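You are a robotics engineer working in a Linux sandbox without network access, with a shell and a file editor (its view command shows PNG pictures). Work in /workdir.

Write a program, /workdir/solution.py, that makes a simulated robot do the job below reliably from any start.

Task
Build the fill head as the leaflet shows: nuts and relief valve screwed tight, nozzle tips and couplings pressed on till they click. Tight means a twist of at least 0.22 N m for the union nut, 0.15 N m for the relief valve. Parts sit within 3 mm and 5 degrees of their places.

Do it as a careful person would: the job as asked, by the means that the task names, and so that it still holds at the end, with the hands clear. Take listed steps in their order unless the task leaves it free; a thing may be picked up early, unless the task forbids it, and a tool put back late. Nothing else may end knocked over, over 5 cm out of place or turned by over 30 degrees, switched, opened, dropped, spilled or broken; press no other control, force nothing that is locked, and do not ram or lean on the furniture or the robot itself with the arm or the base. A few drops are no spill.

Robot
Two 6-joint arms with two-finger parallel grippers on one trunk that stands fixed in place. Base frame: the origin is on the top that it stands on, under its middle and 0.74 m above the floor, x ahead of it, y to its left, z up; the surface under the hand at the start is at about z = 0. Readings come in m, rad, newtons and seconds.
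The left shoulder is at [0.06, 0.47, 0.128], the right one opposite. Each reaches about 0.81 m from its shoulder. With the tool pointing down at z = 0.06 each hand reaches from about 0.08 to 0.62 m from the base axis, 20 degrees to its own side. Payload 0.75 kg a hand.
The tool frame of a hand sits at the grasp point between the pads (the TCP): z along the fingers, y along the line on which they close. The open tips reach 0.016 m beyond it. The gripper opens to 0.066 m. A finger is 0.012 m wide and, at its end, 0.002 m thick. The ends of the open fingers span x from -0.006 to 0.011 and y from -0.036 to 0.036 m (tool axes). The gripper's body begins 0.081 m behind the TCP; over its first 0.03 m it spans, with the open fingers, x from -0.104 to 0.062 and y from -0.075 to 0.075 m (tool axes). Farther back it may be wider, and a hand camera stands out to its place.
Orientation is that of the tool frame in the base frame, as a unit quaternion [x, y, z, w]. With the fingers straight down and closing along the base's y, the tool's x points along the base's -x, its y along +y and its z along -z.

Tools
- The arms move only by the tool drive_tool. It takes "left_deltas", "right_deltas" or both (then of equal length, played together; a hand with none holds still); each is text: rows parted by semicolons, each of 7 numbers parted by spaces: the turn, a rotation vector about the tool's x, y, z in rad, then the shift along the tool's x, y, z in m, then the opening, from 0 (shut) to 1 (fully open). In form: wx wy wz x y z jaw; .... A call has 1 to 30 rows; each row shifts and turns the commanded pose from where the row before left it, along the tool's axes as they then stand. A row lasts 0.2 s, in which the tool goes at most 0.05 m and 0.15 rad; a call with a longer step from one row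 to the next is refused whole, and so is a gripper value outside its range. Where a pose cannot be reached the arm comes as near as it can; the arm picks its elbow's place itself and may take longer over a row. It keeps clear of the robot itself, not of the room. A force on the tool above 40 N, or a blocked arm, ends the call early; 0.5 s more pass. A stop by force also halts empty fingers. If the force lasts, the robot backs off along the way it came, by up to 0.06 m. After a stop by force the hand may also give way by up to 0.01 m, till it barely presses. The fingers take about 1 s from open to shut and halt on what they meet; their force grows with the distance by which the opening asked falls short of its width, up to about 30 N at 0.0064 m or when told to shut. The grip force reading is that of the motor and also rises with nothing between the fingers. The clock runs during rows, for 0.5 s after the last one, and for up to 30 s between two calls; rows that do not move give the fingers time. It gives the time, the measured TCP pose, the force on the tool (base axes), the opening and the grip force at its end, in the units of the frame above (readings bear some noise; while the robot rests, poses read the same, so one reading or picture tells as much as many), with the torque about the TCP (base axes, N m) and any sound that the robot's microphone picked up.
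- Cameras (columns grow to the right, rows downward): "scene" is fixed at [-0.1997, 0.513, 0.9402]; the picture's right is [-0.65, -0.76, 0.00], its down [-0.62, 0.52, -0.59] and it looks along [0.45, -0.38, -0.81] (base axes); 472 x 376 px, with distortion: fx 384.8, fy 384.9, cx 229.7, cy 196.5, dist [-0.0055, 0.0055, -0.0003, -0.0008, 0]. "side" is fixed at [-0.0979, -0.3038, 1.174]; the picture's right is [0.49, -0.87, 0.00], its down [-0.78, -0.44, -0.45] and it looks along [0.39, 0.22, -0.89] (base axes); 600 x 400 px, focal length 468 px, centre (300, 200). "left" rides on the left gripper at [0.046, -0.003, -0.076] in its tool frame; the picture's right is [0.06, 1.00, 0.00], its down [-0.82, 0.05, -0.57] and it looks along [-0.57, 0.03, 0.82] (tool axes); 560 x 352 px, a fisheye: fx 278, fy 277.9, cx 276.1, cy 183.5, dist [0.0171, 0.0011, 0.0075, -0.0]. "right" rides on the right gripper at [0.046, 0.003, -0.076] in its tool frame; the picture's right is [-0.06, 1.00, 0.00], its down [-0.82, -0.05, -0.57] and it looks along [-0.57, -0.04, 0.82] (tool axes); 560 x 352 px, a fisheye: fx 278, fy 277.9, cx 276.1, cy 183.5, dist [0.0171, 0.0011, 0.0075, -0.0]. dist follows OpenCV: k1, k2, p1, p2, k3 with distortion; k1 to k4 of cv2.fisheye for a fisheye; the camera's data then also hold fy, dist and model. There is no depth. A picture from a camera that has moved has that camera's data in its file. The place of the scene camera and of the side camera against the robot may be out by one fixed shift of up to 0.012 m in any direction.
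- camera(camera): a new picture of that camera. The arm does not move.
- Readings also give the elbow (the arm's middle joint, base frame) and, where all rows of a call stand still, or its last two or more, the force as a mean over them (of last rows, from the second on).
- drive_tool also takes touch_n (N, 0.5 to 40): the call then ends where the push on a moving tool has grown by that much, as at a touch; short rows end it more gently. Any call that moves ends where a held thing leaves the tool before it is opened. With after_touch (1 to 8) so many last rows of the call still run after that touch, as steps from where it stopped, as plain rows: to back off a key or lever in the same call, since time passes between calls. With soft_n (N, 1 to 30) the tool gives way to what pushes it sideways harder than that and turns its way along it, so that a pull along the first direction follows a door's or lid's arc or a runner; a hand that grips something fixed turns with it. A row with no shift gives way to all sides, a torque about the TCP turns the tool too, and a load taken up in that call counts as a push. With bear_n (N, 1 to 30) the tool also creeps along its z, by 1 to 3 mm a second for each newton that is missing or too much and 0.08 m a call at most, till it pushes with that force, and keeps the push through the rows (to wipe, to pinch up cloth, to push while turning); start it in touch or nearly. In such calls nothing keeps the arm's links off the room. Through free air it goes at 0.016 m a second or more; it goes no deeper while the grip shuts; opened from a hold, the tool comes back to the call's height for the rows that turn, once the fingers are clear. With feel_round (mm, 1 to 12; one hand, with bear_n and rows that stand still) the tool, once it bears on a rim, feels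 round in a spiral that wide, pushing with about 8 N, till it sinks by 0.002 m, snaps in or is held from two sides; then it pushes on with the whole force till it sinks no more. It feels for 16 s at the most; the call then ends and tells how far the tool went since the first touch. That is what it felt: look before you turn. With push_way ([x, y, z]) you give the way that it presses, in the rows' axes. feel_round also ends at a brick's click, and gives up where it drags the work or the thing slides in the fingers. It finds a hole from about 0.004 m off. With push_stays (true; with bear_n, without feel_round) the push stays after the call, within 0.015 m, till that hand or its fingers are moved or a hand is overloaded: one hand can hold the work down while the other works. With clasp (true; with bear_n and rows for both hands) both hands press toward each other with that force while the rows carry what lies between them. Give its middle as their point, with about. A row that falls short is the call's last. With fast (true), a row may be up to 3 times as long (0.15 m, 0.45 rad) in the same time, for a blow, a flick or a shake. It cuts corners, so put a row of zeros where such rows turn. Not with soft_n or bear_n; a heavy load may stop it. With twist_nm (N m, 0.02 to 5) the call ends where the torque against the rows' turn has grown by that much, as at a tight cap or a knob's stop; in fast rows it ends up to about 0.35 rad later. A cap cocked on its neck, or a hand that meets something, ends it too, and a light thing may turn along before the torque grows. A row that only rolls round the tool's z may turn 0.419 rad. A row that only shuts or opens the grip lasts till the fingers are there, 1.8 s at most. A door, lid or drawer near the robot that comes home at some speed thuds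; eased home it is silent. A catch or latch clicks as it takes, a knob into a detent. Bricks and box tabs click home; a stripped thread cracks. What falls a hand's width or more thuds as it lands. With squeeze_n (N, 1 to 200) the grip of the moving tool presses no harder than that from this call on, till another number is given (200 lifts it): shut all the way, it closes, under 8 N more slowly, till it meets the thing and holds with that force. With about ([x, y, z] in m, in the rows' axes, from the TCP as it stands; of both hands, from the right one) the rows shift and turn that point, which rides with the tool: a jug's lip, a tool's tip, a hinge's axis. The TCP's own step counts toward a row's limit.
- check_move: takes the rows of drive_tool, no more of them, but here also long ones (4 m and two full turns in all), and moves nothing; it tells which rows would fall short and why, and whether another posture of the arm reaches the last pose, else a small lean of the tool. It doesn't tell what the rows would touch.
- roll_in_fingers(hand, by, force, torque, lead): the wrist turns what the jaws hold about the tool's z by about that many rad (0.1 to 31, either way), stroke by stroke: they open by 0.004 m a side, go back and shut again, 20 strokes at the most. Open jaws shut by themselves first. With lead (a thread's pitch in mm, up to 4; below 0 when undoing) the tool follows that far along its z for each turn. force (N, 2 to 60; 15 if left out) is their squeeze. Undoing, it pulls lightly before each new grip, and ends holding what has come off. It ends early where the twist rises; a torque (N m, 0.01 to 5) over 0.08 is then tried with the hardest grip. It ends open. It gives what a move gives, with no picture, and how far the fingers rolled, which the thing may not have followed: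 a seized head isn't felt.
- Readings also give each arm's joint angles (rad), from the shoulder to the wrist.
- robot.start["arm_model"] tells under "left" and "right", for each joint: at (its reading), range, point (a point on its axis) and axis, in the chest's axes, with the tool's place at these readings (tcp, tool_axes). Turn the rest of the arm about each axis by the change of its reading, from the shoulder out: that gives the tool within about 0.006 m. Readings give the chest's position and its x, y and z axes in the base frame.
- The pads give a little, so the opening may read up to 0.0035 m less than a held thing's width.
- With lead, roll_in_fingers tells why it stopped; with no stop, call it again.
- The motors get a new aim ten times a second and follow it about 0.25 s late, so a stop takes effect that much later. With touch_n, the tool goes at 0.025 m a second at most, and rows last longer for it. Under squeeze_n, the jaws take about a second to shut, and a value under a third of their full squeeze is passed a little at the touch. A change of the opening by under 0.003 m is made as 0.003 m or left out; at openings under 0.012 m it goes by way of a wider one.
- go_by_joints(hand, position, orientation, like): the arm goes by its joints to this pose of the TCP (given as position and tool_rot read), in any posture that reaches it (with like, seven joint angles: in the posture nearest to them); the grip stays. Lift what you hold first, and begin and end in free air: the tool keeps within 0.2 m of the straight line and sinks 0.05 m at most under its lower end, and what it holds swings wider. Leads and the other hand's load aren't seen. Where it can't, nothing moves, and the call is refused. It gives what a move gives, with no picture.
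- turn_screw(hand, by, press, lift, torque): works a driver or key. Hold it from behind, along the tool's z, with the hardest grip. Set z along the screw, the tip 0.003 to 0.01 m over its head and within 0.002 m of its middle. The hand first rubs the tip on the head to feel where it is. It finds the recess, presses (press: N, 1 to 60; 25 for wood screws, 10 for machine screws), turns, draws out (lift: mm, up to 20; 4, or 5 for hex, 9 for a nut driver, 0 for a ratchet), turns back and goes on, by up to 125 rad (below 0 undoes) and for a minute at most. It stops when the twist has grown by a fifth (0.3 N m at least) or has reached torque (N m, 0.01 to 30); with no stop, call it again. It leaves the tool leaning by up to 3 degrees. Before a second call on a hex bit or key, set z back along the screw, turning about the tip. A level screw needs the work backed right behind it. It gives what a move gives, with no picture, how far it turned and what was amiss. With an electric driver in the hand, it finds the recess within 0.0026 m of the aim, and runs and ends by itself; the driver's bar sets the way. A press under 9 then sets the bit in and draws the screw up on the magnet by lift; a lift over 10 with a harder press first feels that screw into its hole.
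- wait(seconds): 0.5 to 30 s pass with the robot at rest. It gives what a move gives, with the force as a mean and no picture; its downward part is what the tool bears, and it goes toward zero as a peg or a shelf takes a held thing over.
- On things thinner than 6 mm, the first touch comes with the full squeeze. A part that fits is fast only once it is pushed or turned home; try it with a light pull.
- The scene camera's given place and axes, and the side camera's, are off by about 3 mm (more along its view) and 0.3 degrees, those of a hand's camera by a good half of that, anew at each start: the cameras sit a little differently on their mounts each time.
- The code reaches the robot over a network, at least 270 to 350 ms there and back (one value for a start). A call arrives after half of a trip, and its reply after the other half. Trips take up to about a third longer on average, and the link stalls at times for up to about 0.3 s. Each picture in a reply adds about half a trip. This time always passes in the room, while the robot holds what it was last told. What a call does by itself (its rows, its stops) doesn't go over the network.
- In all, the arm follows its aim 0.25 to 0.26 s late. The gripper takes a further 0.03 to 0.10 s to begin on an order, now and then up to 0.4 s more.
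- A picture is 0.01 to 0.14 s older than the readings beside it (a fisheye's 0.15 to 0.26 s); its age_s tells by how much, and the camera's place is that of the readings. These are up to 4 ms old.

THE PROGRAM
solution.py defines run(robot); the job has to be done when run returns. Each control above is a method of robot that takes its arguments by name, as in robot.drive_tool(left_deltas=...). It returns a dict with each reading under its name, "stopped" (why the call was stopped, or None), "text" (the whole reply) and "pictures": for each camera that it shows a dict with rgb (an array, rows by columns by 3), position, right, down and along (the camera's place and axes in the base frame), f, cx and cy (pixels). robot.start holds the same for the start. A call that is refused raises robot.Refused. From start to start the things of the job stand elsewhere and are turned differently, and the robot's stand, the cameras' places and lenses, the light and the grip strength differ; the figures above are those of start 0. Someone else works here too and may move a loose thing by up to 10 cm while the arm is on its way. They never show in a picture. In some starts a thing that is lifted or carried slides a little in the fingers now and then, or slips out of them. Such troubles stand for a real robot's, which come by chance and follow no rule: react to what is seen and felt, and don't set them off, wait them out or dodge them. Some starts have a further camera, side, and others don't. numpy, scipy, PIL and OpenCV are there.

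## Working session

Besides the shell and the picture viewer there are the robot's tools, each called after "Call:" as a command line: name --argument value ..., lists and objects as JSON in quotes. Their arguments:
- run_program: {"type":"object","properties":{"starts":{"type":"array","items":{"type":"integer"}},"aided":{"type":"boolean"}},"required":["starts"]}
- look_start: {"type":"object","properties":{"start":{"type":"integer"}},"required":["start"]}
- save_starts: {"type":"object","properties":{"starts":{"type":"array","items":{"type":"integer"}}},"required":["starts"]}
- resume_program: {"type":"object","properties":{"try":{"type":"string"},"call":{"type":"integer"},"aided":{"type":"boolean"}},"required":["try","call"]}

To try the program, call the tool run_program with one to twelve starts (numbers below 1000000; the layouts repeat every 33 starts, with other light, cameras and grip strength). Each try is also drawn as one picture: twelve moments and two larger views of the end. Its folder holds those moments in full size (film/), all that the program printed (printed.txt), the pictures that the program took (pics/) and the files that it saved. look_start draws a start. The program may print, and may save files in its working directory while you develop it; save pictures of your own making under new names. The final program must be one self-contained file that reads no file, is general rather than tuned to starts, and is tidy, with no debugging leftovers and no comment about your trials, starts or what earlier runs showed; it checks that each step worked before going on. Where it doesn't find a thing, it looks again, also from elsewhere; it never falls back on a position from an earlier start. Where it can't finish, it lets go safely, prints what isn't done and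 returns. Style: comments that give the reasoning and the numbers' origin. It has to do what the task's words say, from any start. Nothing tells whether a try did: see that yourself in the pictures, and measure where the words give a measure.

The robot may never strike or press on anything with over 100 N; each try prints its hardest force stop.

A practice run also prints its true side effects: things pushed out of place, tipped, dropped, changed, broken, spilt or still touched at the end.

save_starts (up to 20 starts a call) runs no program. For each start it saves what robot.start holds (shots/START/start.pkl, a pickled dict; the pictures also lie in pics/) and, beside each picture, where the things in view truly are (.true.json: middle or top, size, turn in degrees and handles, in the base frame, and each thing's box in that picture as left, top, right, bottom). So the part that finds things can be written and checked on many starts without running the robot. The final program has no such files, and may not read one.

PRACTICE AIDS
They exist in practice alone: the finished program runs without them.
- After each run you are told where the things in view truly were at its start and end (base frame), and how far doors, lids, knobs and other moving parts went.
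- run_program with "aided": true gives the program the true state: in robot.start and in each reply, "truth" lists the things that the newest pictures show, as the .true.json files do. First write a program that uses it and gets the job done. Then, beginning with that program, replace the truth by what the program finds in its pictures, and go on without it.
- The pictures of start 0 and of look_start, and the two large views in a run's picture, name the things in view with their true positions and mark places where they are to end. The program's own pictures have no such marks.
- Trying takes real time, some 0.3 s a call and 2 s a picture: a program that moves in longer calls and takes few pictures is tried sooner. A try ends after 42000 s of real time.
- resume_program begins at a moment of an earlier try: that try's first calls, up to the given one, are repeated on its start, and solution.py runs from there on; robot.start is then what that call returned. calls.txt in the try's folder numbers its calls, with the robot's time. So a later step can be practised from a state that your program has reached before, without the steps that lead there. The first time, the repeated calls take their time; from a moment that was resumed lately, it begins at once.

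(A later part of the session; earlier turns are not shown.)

Call:
run_program --starts '[99,38,39,40,41,48,49,50]'

```text
start 99: the program ran to its end; ended at 3089 s after 1572 calls; force stops 0; side effects: none; picture: runs/049_start99/film.png
truly, at the start (base frame, m): fill tube middle [0.319, 0.345, 0.066], turned -92.0 degrees; can bell middle [0.364, -0.358, 0.015], turned 137.0 degrees; fill tube middle [0.318, 0.3, 0.066], turned -92.0 degrees; can bell middle [0.578, -0.431, 0.015], turned -54.0 degrees; fill tube middle [0.316, 0.256, 0.066], turned -92.0 degrees; can bell middle [0.346, -0.628, 0.015], turned -25.0 degrees; fill tube middle [0.314, 0.211, 0.066], turned -92.0 degrees; can bell middle [0.146, -0.215, 0.015], turned 42.0 degrees; union nut middle [0.078, 0.276, 0.009], turned -59.0 degrees; nozzle tip middle [0.31, -0.492, 0.009], turned -25.0 degrees; union nut middle [0.428, 0.018, 0.009], turned -163.0 degrees; nozzle tip middle [0.421, -0.251, 0.009], turned -155.0 degrees; union nut middle [0.587, 0.28, 0.009], turned 36.0 degrees; nozzle tip middle [0.25, -0.299, 0.009], turned -113.0 degrees; union nut middle [0.459, 0.182, 0.009], turned -136.0 degrees; nozzle tip middle [0.476, -0.373, 0.009], turned -123.0 degrees
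truly, at the end (base frame, m): fill tube middle [0.332, 0.025, 0.102], turned -115.0 degrees; can bell middle [0.332, -0.185, 0.081], turned 167.0 degrees; fill tube middle [0.332, -0.045, 0.102], turned -140.0 degrees; can bell middle [0.332, -0.045, 0.081], turned -1.0 degrees; fill tube middle [0.332, -0.115, 0.102], turned 7.0 degrees; can bell middle [0.331, 0.025, 0.081], turned 72.0 degrees; fill tube middle [0.332, -0.185, 0.102], turned -11.0 degrees; can bell middle [0.333, -0.116, 0.081], turned 23.0 degrees; union nut middle [0.332, -0.045, 0.057], turned -167.0 degrees; nozzle tip middle [0.331, 0.025, 0.16], turned 53.0 degrees; union nut middle [0.332, -0.185, 0.057], turned -58.0 degrees; nozzle tip middle [0.332, -0.116, 0.16], turned 49.0 degrees; union nut middle [0.332, 0.025, 0.057], turned 47.0 degrees; nozzle tip middle [0.332, -0.185, 0.16], turned 23.0 degrees; union nut middle [0.332, -0.115, 0.057], turned 135.0 degrees; nozzle tip middle [0.332, -0.045, 0.16], turned 55.0 degrees
union nut 4: the union nut is not where it was
union nut 1: the union nut has slipped out of the fingers
The fill head is complete.

start 38: the program ran to its end; ended at 2594 s after 1277 calls; force stops 0; side effects: none; picture: runs/049_start38/film.png
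truly, at the start (base frame, m): fill tube middle [0.338, 0.396, 0.066], turned -75.0 degrees; can bell middle [0.362, -0.198, 0.015], turned -163.0 degrees; fill tube middle [0.349, 0.352, 0.066], turned -75.0 degrees; can bell middle [0.091, -0.32, 0.015], turned -3.0 degrees; fill tube middle [0.361, 0.308, 0.066], turned -75.0 degrees; can bell middle [0.539, -0.239, 0.015], turned 24.0 degrees; fill tube middle [0.372, 0.265, 0.066], turned -75.0 degrees; can bell middle [0.498, -0.34, 0.015], turned 176.0 degrees; union nut middle [0.456, 0.246, 0.009], turned -154.0 degrees; nozzle tip middle [0.252, -0.235, 0.009], turned -162.0 degrees; union nut middle [0.186, 0.015, 0.009], turned -135.0 degrees; nozzle tip middle [0.437, -0.265, 0.009], turned -174.0 degrees; union nut middle [0.167, 0.367, 0.009], turned -142.0 degrees; nozzle tip middle [0.473, -0.189, 0.009], turned -33.0 degrees; union nut middle [0.159, 0.092, 0.009], turned -31.0 degrees; nozzle tip middle [0.305, -0.386, 0.009], turned 90.0 degrees
truly, at the end (base frame, m): fill tube middle [0.332, 0.125, 0.102], turned -105.0 degrees; can bell middle [0.332, -0.084, 0.081], turned -162.0 degrees; fill tube middle [0.332, 0.055, 0.102], turned -76.0 degrees; can bell middle [0.332, 0.125, 0.081], turned 15.0 degrees; fill tube middle [0.332, -0.015, 0.102], turned -86.0 degrees; can bell middle [0.332, -0.015, 0.081], turned 0.0 degrees; fill tube middle [0.332, -0.085, 0.102], turned -166.0 degrees; can bell middle [0.331, 0.056, 0.081], turned 125.0 degrees; union nut middle [0.332, 0.055, 0.057], turned -168.0 degrees; nozzle tip middle [0.332, -0.085, 0.16], turned 150.0 degrees; union nut middle [0.332, -0.085, 0.057], turned -152.0 degrees; nozzle tip middle [0.332, 0.055, 0.16], turned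 134.0 degrees; union nut middle [0.332, 0.125, 0.057], turned -101.0 degrees; nozzle tip middle [0.332, -0.015, 0.16], turned 173.0 degrees; union nut middle [0.332, -0.015, 0.057], turned -108.0 degrees; nozzle tip middle [0.332, 0.125, 0.16], turned 1.0 degrees
The fill head is complete.

start 39: the program ran to its end; ended at 3481 s after 1819 calls; force stops 0; side effects: none; picture: runs/049_start39/film.png
truly, at the start (base frame, m): fill tube middle [0.413, 0.211, 0.066], turned -79.0 degrees; can bell middle [0.28, -0.424, 0.015], turned 63.0 degrees; fill tube middle [0.422, 0.167, 0.066], turned -79.0 degrees; can bell middle [0.156, -0.172, 0.015], turned 17.0 degrees; fill tube middle [0.431, 0.123, 0.066], turned -79.0 degrees; can bell middle [0.394, -0.147, 0.015], turned 77.0 degrees; fill tube middle [0.44, 0.079, 0.066], turned -79.0 degrees; can bell middle [0.474, -0.355, 0.015], turned 64.0 degrees; union nut middle [0.143, -0.058, 0.009], turned -140.0 degrees; nozzle tip middle [0.213, -0.516, 0.009], turned -101.0 degrees; union nut middle [0.478, -0.009, 0.009], turned -5.0 degrees; nozzle tip middle [0.341, -0.544, 0.009], turned 171.0 degrees; union nut middle [0.203, 0.22, 0.009], turned 0.0 degrees; nozzle tip middle [0.41, -0.424, 0.009], turned -32.0 degrees; union nut middle [0.241, 0.12, 0.009], turned -3.0 degrees; nozzle tip middle [0.477, -0.534, 0.009], turned -87.0 degrees
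truly, at the end (base frame, m): fill tube middle [0.332, 0.025, 0.102], turned -99.0 degrees; can bell middle [0.332, 0.026, 0.081], turned 105.0 degrees; fill tube middle [0.332, -0.045, 0.102], turned -143.0 degrees; can bell middle [0.332, -0.115, 0.081], turned -3.0 degrees; fill tube middle [0.332, -0.115, 0.102], turned -169.0 degrees; can bell middle [0.332, -0.185, 0.081], turned 120.0 degrees; fill tube middle [0.332, -0.185, 0.102], turned -88.0 degrees; can bell middle [0.332, -0.045, 0.081], turned 107.0 degrees; union nut middle [0.332, -0.185, 0.057], turned 98.0 degrees; nozzle tip middle [0.332, 0.025, 0.16], turned -128.0 degrees; union nut middle [0.332, -0.115, 0.057], turned -49.0 degrees; nozzle tip middle [0.332, -0.115, 0.16], turned 83.0 degrees; union nut middle [0.332, 0.025, 0.057], turned -127.0 degrees; nozzle tip middle [0.332, -0.185, 0.16], turned -23.0 degrees; union nut middle [0.332, -0.045, 0.057], turned -109.0 degrees; nozzle tip middle [0.332, -0.045, 0.16], turned 0.0 degrees
relief valve: the coupling lies another way round
nozzle tip 3: the right arm would meet the robot's own body
nozzle tip 1: the right arm would meet the robot's own body
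The fill head is complete.

start 40: the program ran to its end; ended at 2750 s after 1317 calls; force stops 0; side effects: none; picture: runs/049_start40/film.png
truly, at the start (base frame, m): fill tube middle [0.358, 0.405, 0.066], turned -85.0 degrees; can bell middle [0.394, -0.007, 0.015], turned 73.0 degrees; fill tube middle [0.362, 0.36, 0.066], turned -85.0 degrees; can bell middle [0.181, -0.143, 0.015], turned 108.0 degrees; fill tube middle [0.365, 0.315, 0.066], turned -85.0 degrees; can bell middle [0.336, -0.531, 0.015], turned 156.0 degrees; fill tube middle [0.369, 0.27, 0.066], turned -85.0 degrees; can bell middle [0.524, -0.309, 0.015], turned -117.0 degrees; union nut middle [0.18, 0.252, 0.009], turned -23.0 degrees; nozzle tip middle [0.395, -0.339, 0.009], turned 102.0 degrees; union nut middle [0.484, 0.358, 0.009], turned -28.0 degrees; nozzle tip middle [0.179, -0.226, 0.009], turned 134.0 degrees; union nut middle [0.466, 0.178, 0.009], turned -152.0 degrees; nozzle tip middle [0.471, -0.2, 0.009], turned 73.0 degrees; union nut middle [0.398, 0.101, 0.009], turned -165.0 degrees; nozzle tip middle [0.166, -0.047, 0.009], turned -61.0 degrees
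truly, at the end (base frame, m): fill tube middle [0.332, 0.125, 0.102], turned -128.0 degrees; can bell middle [0.332, -0.085, 0.081], turned 154.0 degrees; fill tube middle [0.332, 0.055, 0.102], turned -149.0 degrees; can bell middle [0.332, -0.016, 0.081], turned 91.0 degrees; fill tube middle [0.332, -0.015, 0.102], turned -137.0 degrees; can bell middle [0.332, 0.125, 0.081], turned -74.0 degrees; fill tube middle [0.332, -0.085, 0.102], turned -159.0 degrees; can bell middle [0.333, 0.055, 0.081], turned -137.0 degrees; union nut middle [0.332, 0.055, 0.057], turned -94.0 degrees; nozzle tip middle [0.331, 0.125, 0.16], turned 14.0 degrees; union nut middle [0.332, 0.125, 0.057], turned -46.0 degrees; nozzle tip middle [0.332, 0.055, 0.16], turned 6.0 degrees; union nut middle [0.332, -0.015, 0.057], turned -145.0 degrees; nozzle tip middle [0.331, -0.016, 0.16], turned 37.0 degrees; union nut middle [0.332, -0.085, 0.057], turned -41.0 degrees; nozzle tip middle [0.332, -0.085, 0.16], turned 12.0 degrees
can bell 1: the can bell is not where it was
The fill head is complete.

start 41: the program ran to its end; ended at 2633 s after 1292 calls; force stops 0; side effects: none; picture: runs/049_start41/film.png
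truly, at the start (base frame, m): fill tube middle [0.31, 0.411, 0.066], turned -95.0 degrees; can bell middle [0.523, -0.429, 0.015], turned 24.0 degrees; fill tube middle [0.306, 0.367, 0.066], turned -95.0 degrees; can bell middle [0.328, -0.242, 0.015], turned 70.0 degrees; fill tube middle [0.303, 0.322, 0.066], turned -95.0 degrees; can bell middle [0.403, 0.085, 0.015], turned 47.0 degrees; fill tube middle [0.299, 0.277, 0.066], turned -95.0 degrees; can bell middle [0.202, -0.353, 0.015], turned -95.0 degrees; union nut middle [0.453, 0.171, 0.009], turned 126.0 degrees; nozzle tip middle [0.124, -0.178, 0.009], turned -116.0 degrees; union nut middle [0.382, 0.23, 0.009], turned -164.0 degrees; nozzle tip middle [0.469, -0.189, 0.009], turned 176.0 degrees; union nut middle [0.16, 0.235, 0.009], turned -58.0 degrees; nozzle tip middle [0.434, -0.108, 0.009], turned -42.0 degrees; union nut middle [0.213, 0.412, 0.009], turned 168.0 degrees; nozzle tip middle [0.304, -0.427, 0.009], turned -40.0 degrees
truly, at the end (base frame, m): fill tube middle [0.332, 0.125, 0.102], turned -125.0 degrees; can bell middle [0.332, 0.125, 0.081], turned -113.0 degrees; fill tube middle [0.332, 0.056, 0.102], turned -156.0 degrees; can bell middle [0.331, -0.085, 0.081], turned 83.0 degrees; fill tube middle [0.332, -0.015, 0.102], turned -155.0 degrees; can bell middle [0.331, -0.015, 0.081], turned 78.0 degrees; fill tube middle [0.332, -0.085, 0.102], turned -158.0 degrees; can bell middle [0.332, 0.055, 0.081], turned 144.0 degrees; union nut middle [0.332, -0.085, 0.057], turned -142.0 degrees; nozzle tip middle [0.332, 0.056, 0.16], turned -134.0 degrees; union nut middle [0.332, -0.015, 0.057], turned -174.0 degrees; nozzle tip middle [0.332, -0.015, 0.16], turned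 37.0 degrees; union nut middle [0.332, 0.055, 0.057], turned -81.0 degrees; nozzle tip middle [0.332, -0.085, 0.16], turned -10.0 degrees; union nut middle [0.332, 0.125, 0.057], turned -82.0 degrees; nozzle tip middle [0.332, 0.125, 0.16], turned -15.0 degrees
The fill head is complete.

start 48: the program ran to its end; ended at 2563 s after 1242 calls; force stops 0; side effects: none; picture: runs/049_start48/film.png
truly, at the start (base frame, m): fill tube middle [0.453, 0.249, 0.066], turned -95.0 degrees; can bell middle [0.097, -0.305, 0.015], turned -171.0 degrees; fill tube middle [0.449, 0.204, 0.066], turned -95.0 degrees; can bell middle [0.426, -0.204, 0.015], turned -105.0 degrees; fill tube middle [0.445, 0.159, 0.066], turned -95.0 degrees; can bell middle [0.413, -0.072, 0.015], turned -177.0 degrees; fill tube middle [0.441, 0.114, 0.066], turned -95.0 degrees; can bell middle [0.63, -0.306, 0.015], turned -13.0 degrees; union nut middle [0.048, 0.129, 0.009], turned 163.0 degrees; nozzle tip middle [0.142, -0.174, 0.009], turned 163.0 degrees; union nut middle [0.482, 0.015, 0.009], turned -79.0 degrees; nozzle tip middle [0.302, -0.298, 0.009], turned -137.0 degrees; union nut middle [0.058, 0.282, 0.009], turned 50.0 degrees; nozzle tip middle [0.326, -0.509, 0.009], turned 100.0 degrees; union nut middle [0.318, 0.403, 0.009], turned 4.0 degrees; nozzle tip middle [0.346, -0.341, 0.009], turned -176.0 degrees
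truly, at the end (base frame, m): fill tube middle [0.332, 0.025, 0.102], turned -115.0 degrees; can bell middle [0.332, -0.045, 0.081], turned 170.0 degrees; fill tube middle [0.332, -0.045, 0.102], turned -153.0 degrees; can bell middle [0.332, -0.185, 0.081], turned -90.0 degrees; fill tube middle [0.332, -0.115, 0.102], turned -159.0 degrees; can bell middle [0.332, -0.114, 0.081], turned -147.0 degrees; fill tube middle [0.332, -0.185, 0.102], turned 13.0 degrees; can bell middle [0.332, 0.026, 0.081], turned 44.0 degrees; union nut middle [0.332, -0.115, 0.057], turned 16.0 degrees; nozzle tip middle [0.332, -0.115, 0.16], turned -1.0 degrees; union nut middle [0.332, -0.185, 0.057], turned -71.0 degrees; nozzle tip middle [0.332, -0.045, 0.16], turned -144.0 degrees; union nut middle [0.332, -0.045, 0.057], turned -78.0 degrees; nozzle tip middle [0.331, 0.025, 0.16], turned 52.0 degrees; union nut middle [0.332, 0.025, 0.057], turned 73.0 degrees; nozzle tip middle [0.332, -0.186, 0.16], turned -2.0 degrees
nozzle tip 4: the nozzle tip is not where it was
The fill head is complete.

start 49: the program ran to its end; ended at 2855 s after 1321 calls; force stops 1, the hardest at 40 N; side effects: none; picture: runs/049_start49/film.png
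truly, at the start (base frame, m): fill tube middle [0.312, 0.306, 0.066], turned -62.0 degrees; can bell middle [0.467, -0.171, 0.015], turned -135.0 degrees; fill tube middle [0.332, 0.266, 0.066], turned -62.0 degrees; can bell middle [0.391, -0.06, 0.015], turned 23.0 degrees; fill tube middle [0.353, 0.226, 0.066], turned -62.0 degrees; can bell middle [0.482, -0.572, 0.015], turned 140.0 degrees; fill tube middle [0.374, 0.186, 0.066], turned -62.0 degrees; can bell middle [0.394, -0.333, 0.015], turned 105.0 degrees; union nut middle [0.462, 0.294, 0.009], turned -167.0 degrees; nozzle tip middle [0.363, -0.264, 0.009], turned 158.0 degrees; union nut middle [0.429, 0.075, 0.009], turned -152.0 degrees; nozzle tip middle [0.182, -0.339, 0.009], turned 135.0 degrees; union nut middle [0.145, -0.105, 0.009], turned 71.0 degrees; nozzle tip middle [0.433, -0.5, 0.009], turned -176.0 degrees; union nut middle [0.21, 0.128, 0.009], turned -39.0 degrees; nozzle tip middle [0.295, -0.532, 0.009], turned 28.0 degrees
truly, at the end (base frame, m): fill tube middle [0.332, 0.025, 0.102], turned -86.0 degrees; can bell middle [0.331, -0.185, 0.081], turned -137.0 degrees; fill tube middle [0.332, -0.045, 0.102], turned -143.0 degrees; can bell middle [0.332, -0.116, 0.081], turned 92.0 degrees; fill tube middle [0.332, -0.115, 0.102], turned 133.0 degrees; can bell middle [0.331, 0.025, 0.081], turned -136.0 degrees; fill tube middle [0.332, -0.185, 0.102], turned 22.0 degrees; can bell middle [0.332, -0.046, 0.081], turned 145.0 degrees; union nut middle [0.332, 0.025, 0.057], turned 113.0 degrees; nozzle tip middle [0.332, -0.115, 0.16], turned 81.0 degrees; union nut middle [0.332, -0.115, 0.057], turned -60.0 degrees; nozzle tip middle [0.332, -0.185, 0.16], turned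 151.0 degrees; union nut middle [0.332, -0.185, 0.057], turned 111.0 degrees; nozzle tip middle [0.332, -0.046, 0.16], turned 83.0 degrees; union nut middle [0.332, -0.045, 0.057], turned -110.0 degrees; nozzle tip middle [0.332, 0.025, 0.16], turned 111.0 degrees
grey coupling on GAS: the coupling is not where it was
The fill head is complete.

start 50: the program ran to its end; ended at 2659 s after 1346 calls; force stops 0; side effects: none; picture: runs/049_start50/film.png
truly, at the start (base frame, m): fill tube middle [0.313, 0.329, 0.066], turned -75.0 degrees; can bell middle [0.377, -0.105, 0.015], turned 83.0 degrees; fill tube middle [0.324, 0.285, 0.066], turned -75.0 degrees; can bell middle [0.097, -0.279, 0.015], turned -125.0 degrees; fill tube middle [0.335, 0.242, 0.066], turned -75.0 degrees; can bell middle [0.336, -0.296, 0.015], turned 47.0 degrees; fill tube middle [0.347, 0.198, 0.066], turned -75.0 degrees; can bell middle [0.429, -0.306, 0.015], turned 98.0 degrees; union nut middle [0.234, 0.209, 0.009], turned 163.0 degrees; nozzle tip middle [0.396, -0.43, 0.009], turned -125.0 degrees; union nut middle [0.156, -0.01, 0.009], turned -26.0 degrees; nozzle tip middle [0.219, -0.232, 0.009], turned -166.0 degrees; union nut middle [0.249, 0.43, 0.009], turned 123.0 degrees; nozzle tip middle [0.307, -0.452, 0.009], turned 120.0 degrees; union nut middle [0.12, 0.286, 0.009], turned 130.0 degrees; nozzle tip middle [0.441, -0.168, 0.009], turned -4.0 degrees
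truly, at the end (base frame, m): fill tube middle [0.282, 0.075, 0.102], turned -102.0 degrees; can bell middle [0.282, -0.135, 0.081], turned 89.0 degrees; fill tube middle [0.282, 0.005, 0.102], turned -81.0 degrees; can bell middle [0.283, 0.005, 0.081], turned -136.0 degrees; fill tube middle [0.282, -0.065, 0.102], turned -155.0 degrees; can bell middle [0.282, -0.064, 0.081], turned 74.0 degrees; fill tube middle [0.282, -0.136, 0.102], turned 25.0 degrees; can bell middle [0.282, 0.075, 0.081], turned 22.0 degrees; union nut middle [0.282, -0.065, 0.057], turned -4.0 degrees; nozzle tip middle [0.282, 0.005, 0.16], turned 57.0 degrees; union nut middle [0.282, -0.135, 0.057], turned -23.0 degrees; nozzle tip middle [0.282, -0.065, 0.16], turned 72.0 degrees; union nut middle [0.282, 0.075, 0.057], turned -21.0 degrees; nozzle tip middle [0.282, 0.075, 0.16], turned -85.0 degrees; union nut middle [0.282, 0.005, 0.057], turned 100.0 degrees; nozzle tip middle [0.282, -0.136, 0.16], turned 74.0 degrees
The fill head is complete.
```

```bash
cd /workdir && cat lv.py && python lv.py runs/049_start99 runs/049_start38 runs/049_start39 runs/049_start40 runs/049_start41 runs/049_start48 runs/049_start49 runs/049_start50; cat ev.sh
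```

```text
# last hand picture of each run, cropped round the posts
from off import *
ims=[]
for run in sys.argv[1:]:
    L=views(run); c=load(run); v=mkview(L[-1]); uv=v.pixels(apply(c.manifold,STUD_PLACE*.5+BEER_PLACE*.5+.02*Z))
    im=cv2.resize(v.rgb.astype(np.uint8),(420,264),interpolation=cv2.INTER_AREA); cv2.putText(im,run,(3,14),0,.5,(255,255,0),1); ims.append(im)
util.save('m',util.grid(ims,4))
#!/bin/bash
# ev.sh RUN [pattern]: events only
grep -E "^(${2:-TROUBLE|DONE|STOCK|WAY|SWING|PUSH|INSPECT|GAUGE})" /workdir/runs/$1/trace.txt | sed -E 's/ +/ /g; s/\[ /[/g' | cut -c1-${W:-150}Traceback (most recent call last):
  File "/workdir/lv.py", line 5, in <module>
    L=views(run); c=load(run); v=mkview(L[-1]); uv=v.pixels(apply(c.manifold,STUD_PLACE*.5+BEER_PLACE*.5+.02*Z))
  File "/workdir/off.py", line 14, in views
    def views(run): return pickle.load(open('runs/%s/log.pkl'%run,'rb'))['log']
                                       ~~~~^^^^^^^^^^^^^^^^^^^^^^^^^^^^
FileNotFoundError: [Errno 2] No such file or directory: 'runs/runs/049_start99/log.pkl'
```

```bash
cd /workdir && python lv.py 049_start99 049_start38 049_start39 049_start40 049_start41 049_start48 049_start49 049_start50; ./ev.sh 049_start39 "TROUBLE|DONE|STOCK|INSPECT"; grep -n "would meet" -B12 -A6 runs/049_start39/trace.txt | cut -c1-220 | head -80
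```

```text
STOCK 105 249s cpu 18 mem 266 views 14..48 missing [] rack 1 leaflet 2
TROUBLE the coupling lies another way round < sight_loose lay_down put_down bring step
STOCK 213 510s cpu 32 mem 275 views 57..92 missing [] rack 1 leaflet 2
DONE relief valve 267 671s cpu 34 mem 275
DONE fill tube 4 300 725s cpu 35 mem 275
DONE fill tube 3 324 773s cpu 37 mem 275
DONE fill tube 2 343 806s cpu 38 mem 275
DONE fill tube 1 363 840s cpu 40 mem 275
DONE union nut 4 429 1040s cpu 44 mem 275
DONE union nut 3 575 1384s cpu 50 mem 275
DONE union nut 2 739 1721s cpu 56 mem 275
DONE union nut 1 816 1948s cpu 61 mem 275
DONE can bell 4 850 2013s cpu 63 mem 275
DONE can bell 3 878 2060s cpu 66 mem 275
DONE can bell 2 910 2117s cpu 68 mem 275
DONE can bell 1 938 2163s cpu 70 mem 275
DONE nozzle tip 4 984 2249s cpu 76 mem 275
TROUBLE the right arm would meet the robot's own body < send follow glide take bring
STOCK 1079 2445s cpu 92 mem 277 views 209..244 missing [] rack 1 leaflet 2
DONE nozzle tip 3 1155 2569s cpu 102 mem 277
DONE nozzle tip 2 1211 2665s cpu 108 mem 277
TROUBLE the right arm would meet the robot's own body < send follow glide take bring
STOCK 1298 2858s cpu 124 mem 279 views 266..301 missing [] rack 1 leaflet 2
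DONE nozzle tip 1 1637 3131s cpu 143 mem 279
DONE grey coupling on GAS 1714 3271s cpu 156 mem 279
INSPECT True
DONE black coupling on BEER 1817 3472s cpu 176 mem 279
1696-    ask True -10
1697-    ask False -10
1698-    ask False -10
1699-    ask True -10
1700-    ask True -10
1701-    ask False -7
1702-    ask False -7
1703-WAY nozzle tip 3 [ 215. -512.   10.] r37(4.2+1.9) > r0(0.7+1.0)
1704-  1001 2262s r [ 214 -520   62] off [ 0.1 -3.8  3.3] w27.9 g0 F [ 1 -1  4] Mz 0.09 
1705-    v208 sight_manifold n178 sh0.60 q0.51 d [0.7 0.3 0.1] ax [-0.1 -0.  -0. ]
1706-    v208 fit_of n66 sh0.99 q0.94 d [-0.7 -0.1 -0. ] ax [ 0.9 -0.2  0.2]
1707-    v208 fit_of n45 sh0.74 q0.71 d [0.9 6.4 0.3] ax [-0.9  0.2 -0.1]
1708:TROUBLE the right arm would meet the robot's own body < send follow glide take bring
1709:  1003 2265s r [ 215 -516   28] off [0. 0. 0.] w27.9 g0 F [ 6 -5  9] Mz 1.03 right hand out of reach, approached as far as the arm can: row 4 (row 4: the arm would meet the robot's body; short by 0.004 m and 0.0 rad
1710-=== checkpoint 1003 trouble
1711-  1004 2267s r [ 214 -514   55] off [-1.7  1.4 -3.4] w27.9 g0 F [ 0  0 -7] Mz -0.14 
1712-  1005 2272s r [ 300 -600  270] off [ 0.5 -0.2 -0.5] w27.9 g0 F [ 1 -1 -5] Mz 0.06 
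1713-  1006 2279s l [242 201 228] off [ 2.5  1.  -2.2] w66.0 g0 F [0 0 4] Mz 0.06 
1714-    v209 sight_manifold n146 sh0.92 q0.81 d [ 0.2 -0.  -0.4] ax [-0.1 -0.  -0. ]
1715-  1008 2284s l [239 199 230] off [-0.8 -1.2 -0.3] w66.0 g0 F [-5  7 -5] Mz -0.02 
--
2017-    ask True -8
2018-    ask False -9
2019-    ask False -9
2020-    ask False -10
2021-    ask False -10
2022-    ask False -9
2023-    ask False -9
2024-WAY nozzle tip 1 [ 214. -513.   10.] r37(5.3+3.0) > l0(0.7+1.6)
2025-  1220 2676s r [ 215 -520   61] off [ 2.2 -3.1  3.2] w27.6 g0 F [ 1 -1  4] Mz 0.11 
2026-    v265 sight_manifold n160 sh0.60 q0.54 d [ 1.8 -0.4  0.2] ax [-0.1  0.  -0. ]
2027-    v265 fit_of n66 sh0.99 q0.94 d [ 0.4  0.2 -0.1] ax [ 1.  -0.2  0.5]
2028-    v265 fit_of n45 sh0.74 q0.70 d [2.1 6.6 0.3] ax [-1.   0.2 -0.2]
2029:TROUBLE the right arm would meet the robot's own body < send follow glide take bring
2030:  1222 2679s r [ 214 -518   27] off [0. 0. 0.] w27.6 g0 F [ 3 -4  5] Mz 0.41 right hand out of reach, approached as far as the arm can: row 4 (row 4: the arm would meet the robot's body; short by 0.003 m and 0.0 rad
2031-=== checkpoint 1222 trouble
2032-  1223 2681s r [ 212 -514   55] off [-2.4  4.  -3.1] w27.6 g0 F [ 0  2 -7] Mz -0.13 
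2033-  1224 2686s r [ 301 -598  266] off [ 1.3  1.5 -3.6] w27.6 g0 F [ 0 -1 -6] Mz 0.02 
2034-  1225 2692s l [239 200 230] off [-0.9  0.3 -0.2] w66.0 g0 F [ 1 -1  3] Mz 0.05 
2035-    v266 sight_manifold n147 sh0.94 q0.83 d [ 0.  -0.1 -0.5] ax [-0.1 -0.  -0. ]
2036-  1227 2697s l [241 199 229] off [ 1.3 -1.2 -1.1] w66.0 g0 F [-6  6 -6] Mz -0.04 
```

View /workdir/v/m.png

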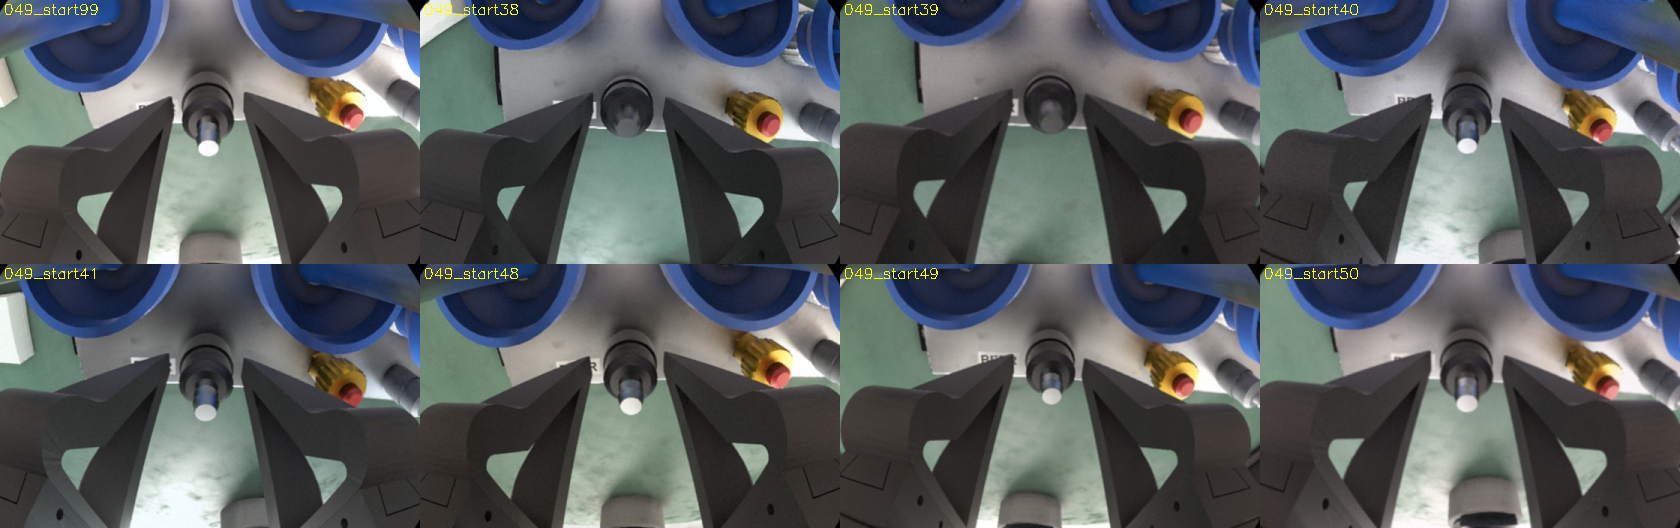

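```bash
cd /workdir && cat src/40_arm.py src/45_space.py
```

```text
# --------------------------------------------------------------------------
# The arms. Joints: waist, shoulder, elbow, forearm roll, wrist pitch, tool roll.
# --------------------------------------------------------------------------

# Link lengths from robot.start["arm_model"].
UPPER_ARM, FOREARM, HAND = np.array([0.05955, 0, 0.3]), 0.3, 0.1997
# Inside the joints' ranges, and away from the stretched elbow and the straight wrist.
LOWEST = np.array([-2.95, -1.65, 0.37, -2.85, 0.25, -2.9])
HIGHEST = np.array([2.95, 1.21, 3.0, 2.85, 2.17, 2.9])
# N m / rad, from the readings of force against the joints' deflections.
STIFFNESS = np.array([43, 265, 227, 10.4, 37, 10.4])
POINTING_DOWN = np.diag([-1.0, 1, -1])
# The robot keeps a hand well away from its arm's base. Probed with check_move, that is as if each of these
# points of the tool (x, y, z, distance) had to keep its distance from the base's middle, give or take 20 mm.
BERTHS = np.array([(0, 33, -86, 167), (0, -33, -86, 167), (0, 36, -17, 138), (0, -36, -17, 138), (-105, 0, -143, 139)]) * MM
BERTH_DOUBT = 20 * MM


class Trouble(Exception):
    """A step has not worked out; the text says how."""


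def tool_turn(azimuth, tilt):
    """Fingers down, then raised by tilt towards the azimuth; the fisheye is then underneath."""
    return rot_z(azimuth) @ rot_y(-tilt) @ POINTING_DOWN


class Arm:
    """One arm: where its tool truly is, and how to get it to a pose in spite of friction.

    The readings differ from the truth by degrees. A Kalman filter, fed by pictures of the
    manifold, learns the reasons: joint offsets, sag under gravity, play in the forearm, the
    base's place and the camera's mount. A last part holds only near the latest picture.
    """

    OFFSETS, SAG, PLAY, BASE, MOUNT, LOCAL = (slice(0, 6), slice(6, 10), 10, slice(11, 14),
                                              slice(14, 20), slice(20, 26))
    LOCAL_SPREAD = spread(1e-3, 1.5e-3, 2e-3, 5e-3, 4e-3, 3e-3)

    def __init__(self, robot, side):
        self.robot, self.side = robot, side
        self.sign = 1 if side == "left" else -1
        self.shoulder = np.add(robot.start["arm_model"][side]["point"][1], robot.start["chest position"])
        self.clicked = False
        self.read(robot.start)
        self.given_mount = invert(self.forward(self.q)) @ picture_pose(robot.start["pictures"][side])
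        self.state = np.zeros(26)
        self.covariance = spread(0.02, 0.02, 0.025, 0.05, 0.05, 0.05, 1.5e-3, 3e-3, 0.01, 0.01, 0.01,
                                 0.008, 0.008, 0.005, *[0.003] * 3, *[0.002] * 3, *[0] * 6)
        self.covariance[self.LOCAL, self.LOCAL] = self.LOCAL_SPREAD
        self.last_look = self.q
        self.command, self.aim, self.direction = self.q, self.q, np.zeros(6)
        self.jaw = self.jaw_sent = 1.0
        self.held = self.grip = self.style = self.table_tint = None
        # The pose from which the hand last went down to its work, and its opening there.
        self.above, self.opening = None, FULL_OPENING

    # ---- kinematics

    def links(self, q):
        """The frames of upper arm, forearm, forearm's end and tool."""
        upper = frame(rot_z(q[0]) @ rot_y(q[1]), self.shoulder)
        fore = upper @ frame(rot_y(q[2]), UPPER_ARM)
        wrist = fore @ frame(rot_z(q[3]), FOREARM * Z)
        pitch = rot_y(q[4])
        return upper, fore, wrist, wrist @ frame(pitch @ rot_z(q[5]), HAND * pitch[:, 2])

    def forward(self, q):
        return self.links(q)[3]

    def inverse(self, T):
        """The joints for a pose, with the wrist pitched down; None if it is out of reach."""
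        wrist = T[:3, 3] - HAND * T[:3, 2] - self.shoulder
        upper, slant = norm(UPPER_ARM), np.arctan2(UPPER_ARM[0], UPPER_ARM[2])
        cosine = (wrist @ wrist - upper ** 2 - FOREARM ** 2) / (2 * upper * FOREARM)
        if abs(cosine) > 1:
            return None
        bend, waist = np.arccos(cosine), heading(wrist)
        lean = np.arctan2(norm(wrist[:2]), wrist[2]) - np.arctan2(FOREARM * np.sin(bend), upper + FOREARM * cosine)
        M = (rot_z(waist) @ rot_y(lean + bend)).T @ T[:3, :3]
        return np.array([waist, lean - slant, bend + slant, np.arctan2(M[1, 2], M[0, 2]),
                         np.arccos(np.clip(M[2, 2], -1, 1)), np.arctan2(M[2, 1], -M[2, 0])])

    def gravity(self, q):
        """The torque of the arm's own weight on each joint; the masses (kg) are estimates."""
        upper, fore, wrist, tool = self.links(q)
        hand = 0.8 * (apply(tool, [-0.01, 0, -0.1]) - wrist[:3, 3])
        from_elbow = hand + 0.8 * FOREARM * fore[:3, 2] + 0.73 * 0.187 * fore[:3, 2]
        from_shoulder = from_elbow + upper[:3, :3] @ (1.53 * UPPER_ARM + 0.79 * 0.207 * Z)
        moments = np.array([from_shoulder, from_elbow, hand, hand])
        axes = np.array([upper[:3, 1], upper[:3, 1], fore[:3, 2], wrist[:3, 1]])
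        return np.r_[0, 9.81 * (moments[:, 0] * axes[:, 1] - moments[:, 1] * axes[:, 0]), 0]

    def berth(self, q):
        """About how much nearer to its base the robot would let the hand come."""
        return (norm(apply(self.forward(q), BERTHS[:, :3]) - [*self.shoulder[:2], 0.03]) - BERTHS[:, 3]).min()

    def allows(self, path):
        """Whether the robot would let the hand go along this path, and 4 mm nearer to the base too."""
        inward = unit((self.shoulder - self.forward(path[-1])[:3, 3]) * [1, 1, 0]) * 4 * MM
        poses = [self.forward(q) for q in np.linspace(self.command, raised(self, path[0], 0.12, 0), 9)]
        poses += [shifted(self.forward(q + self.lag(q, np.zeros(6))), inward) for q in path]
        return "robot's body" not in self.robot.check_move(**self.rows(steps(poses)))["text"]

    # ---- the true pose

    def nearness(self, q):
        return np.exp(-norm(q - self.last_look) / 0.8)

    def error(self, q, state, torque):
        """True joints minus read ones."""
        error = state[self.OFFSETS] + state[self.LOCAL] * self.nearness(q) + np.r_[0, state[self.SAG], 0] * torque
        error[3] += state[self.PLAY] * np.tanh(torque[3] / 0.05)
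        return error

    def tool(self, q=None):
        q = self.q if q is None else q
        return shifted(self.forward(q + self.error(q, self.state, self.gravity(q))), self.state[self.BASE])

    def mount(self):
        return self.given_mount @ from_twist(self.state[self.MOUNT])

    def joints_for(self, T, exact=True):
        """The readings at which the tool truly has this pose; None outside the safe ranges.

        Plans are made without exact, and keep some of the range for later corrections.
        """
        true = self.inverse(shifted(T, -self.state[self.BASE]))
        if true is None:
            return None
        q = true - self.state[self.OFFSETS]
        for _ in range(2 if exact else 0):
            q = true - self.error(q, self.state, self.gravity(q))
        return q if np.minimum(q - LOWEST, HIGHEST - q).min() > (0 if exact else 0.05) else None

    def look(self):
        """A new picture. The camera's pose comes from the joints: the one sent with it is 1 to 2 mm out."""
        picture = self.robot.camera(camera=self.side)["pictures"][self.side]
        kept = self.nearness(self.q)
        self.state[self.LOCAL] *= kept
        self.covariance[self.LOCAL] *= kept
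        self.covariance[:, self.LOCAL] *= kept
        self.covariance[self.LOCAL, self.LOCAL] += (1 - 0.95 * kept ** 2) * self.LOCAL_SPREAD
        self.last_look = self.q
        return View(picture, self.tool() @ self.mount(), self.mount(), self.width, self.table_tint)

    def sensitivity(self, model):
        """How the state moves a model at this pose in the picture, as a twist in its axes."""
        torque = self.gravity(self.q)

        def camera(state):
            tool = shifted(self.forward(self.q + self.error(self.q, state, torque)), state[self.BASE])
            return tool @ self.given_mount @ from_twist(state[self.MOUNT])

        back = invert(model) @ camera(self.state)
        return np.array([to_twist(back @ invert(camera(self.state + 1e-5 * e)) @ model) / 1e-5
                         for e in np.eye(len(self.state))]).T

    def learn(self, sensitivity, fit):
        """Take in a fit whose guess and spread came from the state by this sensitivity."""
        change, self.covariance = fit.correct(self.covariance, sensitivity)
        self.state = self.state + change

    def learn_mount(self, view):
        """The open fingers show where the camera sits on the hand."""
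        sensitivity = np.zeros((6, len(self.state)))
        sensitivity[:, self.MOUNT] = -carry_over(view.mount)
        covariance = sensitivity @ self.covariance @ sensitivity.T + spread(*[1e-3] * 3, *[0.15 * MM] * 3)
        edges = finger_edges(self.width)
        fit = Fit(view, invert(view.mount), covariance, lambda eye: edges, view.lit)
        if fit.share < 0.7:
            return False
        self.learn(sensitivity, fit)
        view.mount, view.pose = self.mount(), self.tool() @ self.mount()
        return True

    # ---- moving

    def read(self, reply):
        self.reply = reply
        turn = Rotation.from_quat(reply[self.side + "_tool_rot"]).as_matrix()
        q = self.inverse(frame(turn, reply[self.side + "_position"]))
        self.q = self.joint_readings(reply) if q is None else q
        self.width, self.thrust = reply[self.side + "_gripper_width"], reply[self.side + "_force"][2]
        self.clicked |= bool(re.search("heard:.*(snap|click)", reply.get("text", "")))

    def joint_signs(self):
        """The left arm counts its waist and its two rolls the other way round."""
        return np.array([-self.sign, 1, 1, -self.sign, 1, -self.sign])

    def joint_readings(self, reply):
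        return np.delete(reply[self.side + "_joint angles"], 2) * self.joint_signs()

    def lag(self, q, direction):
        """Command minus reading for joints that arrive in this direction (from measured steps)."""
        torque = self.gravity(q)
        sag = np.array([0, 3, 7.5, 0, 1, 0]) + np.array([0, 2.8, 0, 8, 5, 0]) * torque
        friction = np.array([2.2, 9.5, 7.5, 2.5, 3.3, 2.8]) + np.array([0, 1.35, 0, 0, 0, 0]) * abs(torque)
        return (direction * friction - sag) * 1e-3

    def yielding(self, q, point):
        """How far (rad) the joints give when this point of the tool presses down with one newton."""
        heights = [apply(self.forward(q + 1e-5 * e), point)[2] for e in np.eye(6)]
        return (apply(self.forward(q), point)[2] - heights) / 1e-5 / STIFFNESS

    def synchronise(self):
        """Make the robot's commanded pose a known one: rows only tell changes."""
        command = self.q + self.lag(self.q, np.zeros(6))
        T = self.forward(command)
        self.read(self.robot.go_by_joints(
            hand=self.side, position=T[:3, 3].tolist(), orientation=Rotation.from_matrix(T[:3, :3]).as_quat().tolist(),
            like=np.insert(command * self.joint_signs(), 2, 0).tolist()))
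        self.command, self.aim, self.direction = command, self.q, np.zeros(6)

    def rows(self, twists):
        return {self.side + "_deltas": ";".join(" ".join(f"{v:.7f}" for v in (*twist, self.jaw)) for twist in twists)}

    def send(self, commands, step=45 * MM, pause=1, **options):
        """Drive the commanded joints through these values, a row going one step at the most."""
        poses, last = [self.forward(self.command)], self.command
        for command in commands:
            count = 1
            while True:
                part = [self.forward(last + (command - last) * (k + 1) / count) for k in range(count)]
                rows = np.array(steps(poses[-1:] + part))
                excess = max(norm(rows[:, :3]).max() / 0.14, norm(rows[:, 3:]).max() / step,
                             abs(command - last).max() / count / 0.2)
                if excess <= 1:
                    break
                count = max(count + 1, int(count * excess))
            poses, last = poses + part, command
        # A row that only changes the opening lasts till the fingers are there.
        rows = [np.zeros(6)] * int(self.jaw != self.jaw_sent) + steps(poses) + [np.zeros(6)] * pause
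        self.jaw_sent = self.jaw
        for first in range(0, len(rows), 30):
            self.read(self.robot.drive_tool(**self.rows(rows[first:first + 30]), **options))
            barred = "out of reach" in self.reply["text"]
            if barred or self.reply["stopped"]:
                # A stop puts the command where the tool is, but keeps most of what held the arm up.
                self.command = self.q + 0.75 * self.lag(self.q, np.zeros(6))
                self.aim, self.direction = self.q, np.zeros(6)
                self.check_load()
                if barred:
                    raise Trouble("the " + self.side + " arm would meet the robot's own body")
                return False
        self.command = last
        self.check_load()
        return True

    def check_load(self):
        if self.held and self.width < 3 * MM:
            part, self.held = self.held, None
            part.pose, part.state = self.tool() @ self.grip, "lost"
            raise Trouble("the " + part.shape.name + " has slipped out of the fingers")

    def follow(self, path, free=True, load=0, **options):
        """Bring the readings through these joint values; load is what the joints will give by.

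        False if the robot stopped the move.
        """
        commands, travel = [], np.ptp([self.aim, *path], axis=0)
        if travel.max() > 0.8:      # in a long move, joints that stand still creep to their command
            self.direction = self.direction * (travel > 0.01)
        for q in path:
            self.direction = np.where(abs(q - self.aim) > 1.2e-3, np.sign(q - self.aim), self.direction)
            self.aim = q
            commands.append(q + self.lag(q, self.direction) + load)
        if not self.send(commands, **options):
            return False
        if free:
            self.trim()
        return True

    def trim(self):
        """Book what a free move has left over as an error in the command, so the next makes up for it.

        The tool's place drifts slowly, so most of its error stays; its turn mostly scatters.
        """
        aimed, reached = self.forward(self.aim), self.forward(self.q)
        standing = self.inverse(frame(aimed[:3, :3], reached[:3, 3]))
        if standing is not None and norm(reached[:3, 3] - aimed[:3, 3]) < 16 * MM:
            self.command = self.command + 0.7 * (standing - self.aim) + 0.25 * (self.q - standing)

    def miss(self, T, point=(0, 0, 0)):
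        """How far a point that rides with the tool is from where this pose would have it."""
        return apply(T, point) - apply(self.tool(), point)

    def home_in(self, T, point=(0, 0, 0), within=0.5 * MM):
        """Come down to the pose again until a point of the tool is that near its place, seen from above.

        Every joint backs off and arrives the way it will go on, so that friction acts alike each time.
        Arrivals still scatter, so a little more is allowed with each try.
        """
        for allowed in within + 0.1 * MM * np.arange(9):
            q, above = self.joints_for(T), self.joints_for(shifted(T, 3 * MM * Z))
            if q is None or above is None or norm(self.miss(T, point) * [1, 1, 0.25]) < allowed:
                return
            onward = np.where(abs(q - above) > 0.4e-3, np.sign(q - above), np.where(self.direction < 0, -1, 1))
            back = q - onward * np.maximum(abs(q - above), [3e-3, 6e-3, 4e-3, 3e-3, 3e-3, 3e-3])
            self.follow([back, back, q])

    def set_jaw(self, width, **options):
        self.jaw = float(np.clip(width / FULL_OPENING, 0, 1))
        self.send([], **options)


# --------------------------------------------------------------------------
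# Free space.
# --------------------------------------------------------------------------

# Behind the fingers, in tool axes: their rail, the fisheye on its bracket, a second
# camera's housing, and motor with wrist. Last the forearm, in its own axes.
HAND_BODY = [Hull(Box(*ends).corners) for ends in (
    ((-20, -77, -104), (30, 77, -79)), ((-40, -50, -125), (30, 50, -85)), ((30, -12, -110), (62, 12, -72)),
    ((-124, -24, -140), (-30, 24, -92)), ((-36, -42, -230), (42, 42, -100)))]
FOREARM_BODY = Hull(Box((-32, -40, -300), (32, 40, 30)).corners)
POLE = Turned([(60, 0), (60, 45), (40, 45), (40, 600)])
ARM_BASE, BASE_BOX = Turned([(103, 0), (103, 8), (72, 79), (42, 79), (42, 190)]), Box((-195, -52, 0), (-60, 52, 65))
# The other arm, roughly: upper arm, forearm and hand, each in its own axes.
LIMBS = Box((-40, -50, 0), (90, 50, 340)), Box((-40, -50, 0), (40, 50, 300)), Box((-125, -80, -230), (65, 80, 20))


@lru_cache(None)
def hand_hulls(width_mm):
    return [Hull(finger_corners(width_mm * MM, side)) for side in (1, -1)] + HAND_BODY


class Space:
    """Tells how near an arm comes to a set of bodies and to the table."""

    FAR = 30 * MM

    def __init__(self, bodies, floor=0.0):
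        self.columns, self.floor = np.vstack([body.skin() for body in bodies]).T.copy(), floor
        self.squares = (self.columns ** 2).sum(0)

    def around(self, T, z):
        """The points within 0.2 m of a place on a frame's z axis, as columns in that frame's axes."""
        centre = T[:3, 3] + z * T[:3, 2]
        near = self.squares - 2 * centre @ self.columns < 0.2 ** 2 - centre @ centre
        return T[:3, :3].T @ (self.columns.compress(near, 1) - T[:3, 3:])

    def gaps(self, arm, q, width, load=None):
        """The gaps to the bodies, to the table and to where the robot may bar the hand.

        load is a hull that rides with the tool. The fingertips may come close to the table.
        """
        _, _, wrist, tool = (shifted(T, arm.state[arm.BASE]) for T in arm.links(q + arm.state[arm.OFFSETS]))
        hand = hand_hulls(round(width / MM))
        hulls, points = hand + ([load] if load else []), self.around(tool, -0.08)
        heights = [(hull.corners @ tool[2, :3]).min() + tool[2, 3] - self.floor for hull in hulls]
        gap = FOREARM_BODY.gap(self.around(wrist, -0.13), self.FAR)
        for hull in hulls:
            gap = hull.gap(points, gap)
        return np.array([gap, min(min(heights[:2]) + 5 * MM, *heights[2:]), arm.berth(q) - BERTH_DOUBT])

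    def passes(self, arm, path, width, load, margin):
        """Whether the joint path keeps the margin; near its ends, only as much as they have."""
        first, last = (self.gaps(arm, q, width, load) - 2 * MM for q in (path[0], path[-1]))
        for a, b in zip(path, path[1:]):
            count = 1 + int(sweep(b - a) / 0.03)
            for q in np.linspace(a, b, count, endpoint=False)[::-1]:
                needed = np.minimum(first + 5 * margin * sweep(q - path[0]), last + 5 * margin * sweep(q - path[-1]))
                if (self.gaps(arm, q, width, load) < np.minimum(needed, [margin, margin, margin / 4])).any():
                    return False
        return True

    def route(self, arm, goal, width, load, rng, margin=20 * MM):
        """Joint values that lead to the goal: straight if that is free, else over the top."""
        start = arm.q
        if self.passes(arm, [start, goal], width, load, margin):
            return [goal]
        lifts = [(0.05, 0), (0.1, 0), (0.1, 0.08), (0.18, 0.03), (0.26, 0.05), (0.26, 0.18)]
        for attempt in range(120):
            up, back = lifts[attempt % len(lifts)]
            vias = [raised(arm, start, up, back), raised(arm, goal, up, back)]
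            if attempt >= len(lifts):
                detour = np.mean(vias, 0) + rng.normal(0, 1, 6) * [0.3, 0.25, 0.25, 0.3, 0.3, 0.6]
                vias = [vias[0]] * rng.integers(2) + [np.clip(detour, LOWEST, HIGHEST)] + [vias[1]] * rng.integers(2)
            if self.passes(arm, [start, *vias, goal], width, load, margin * (1 - attempt / 140)):
                return [*vias, goal]
        raise Trouble("no free way for the " + arm.side + " arm")


def sweep(change):
    """About how far any point of the hand goes for this change of the joints."""
    return norm(change * [0.55, 0.55, 0.4, 0.17, 0.22, 0.13])


def raised(arm, q, up, back):
    """The posture with the wrist higher and drawn back, and the tool turned as little as may be."""
    T = arm.forward(q)
    wrist = T[:3, 3] - HAND * T[:3, 2] - arm.shoulder
    height = min(wrist[2] + up, max(wrist[2], 0.46))
    out = np.clip(norm(wrist[:2]) - back, min(norm(wrist[:2]), 0.25), np.sqrt(0.59 ** 2 - height ** 2))
    lifted = arm.inverse(shifted(T, np.r_[unit(wrist[:2]) * out, height] - wrist))
    return q if lifted is None else np.clip(lifted, LOWEST, HIGHEST)
```

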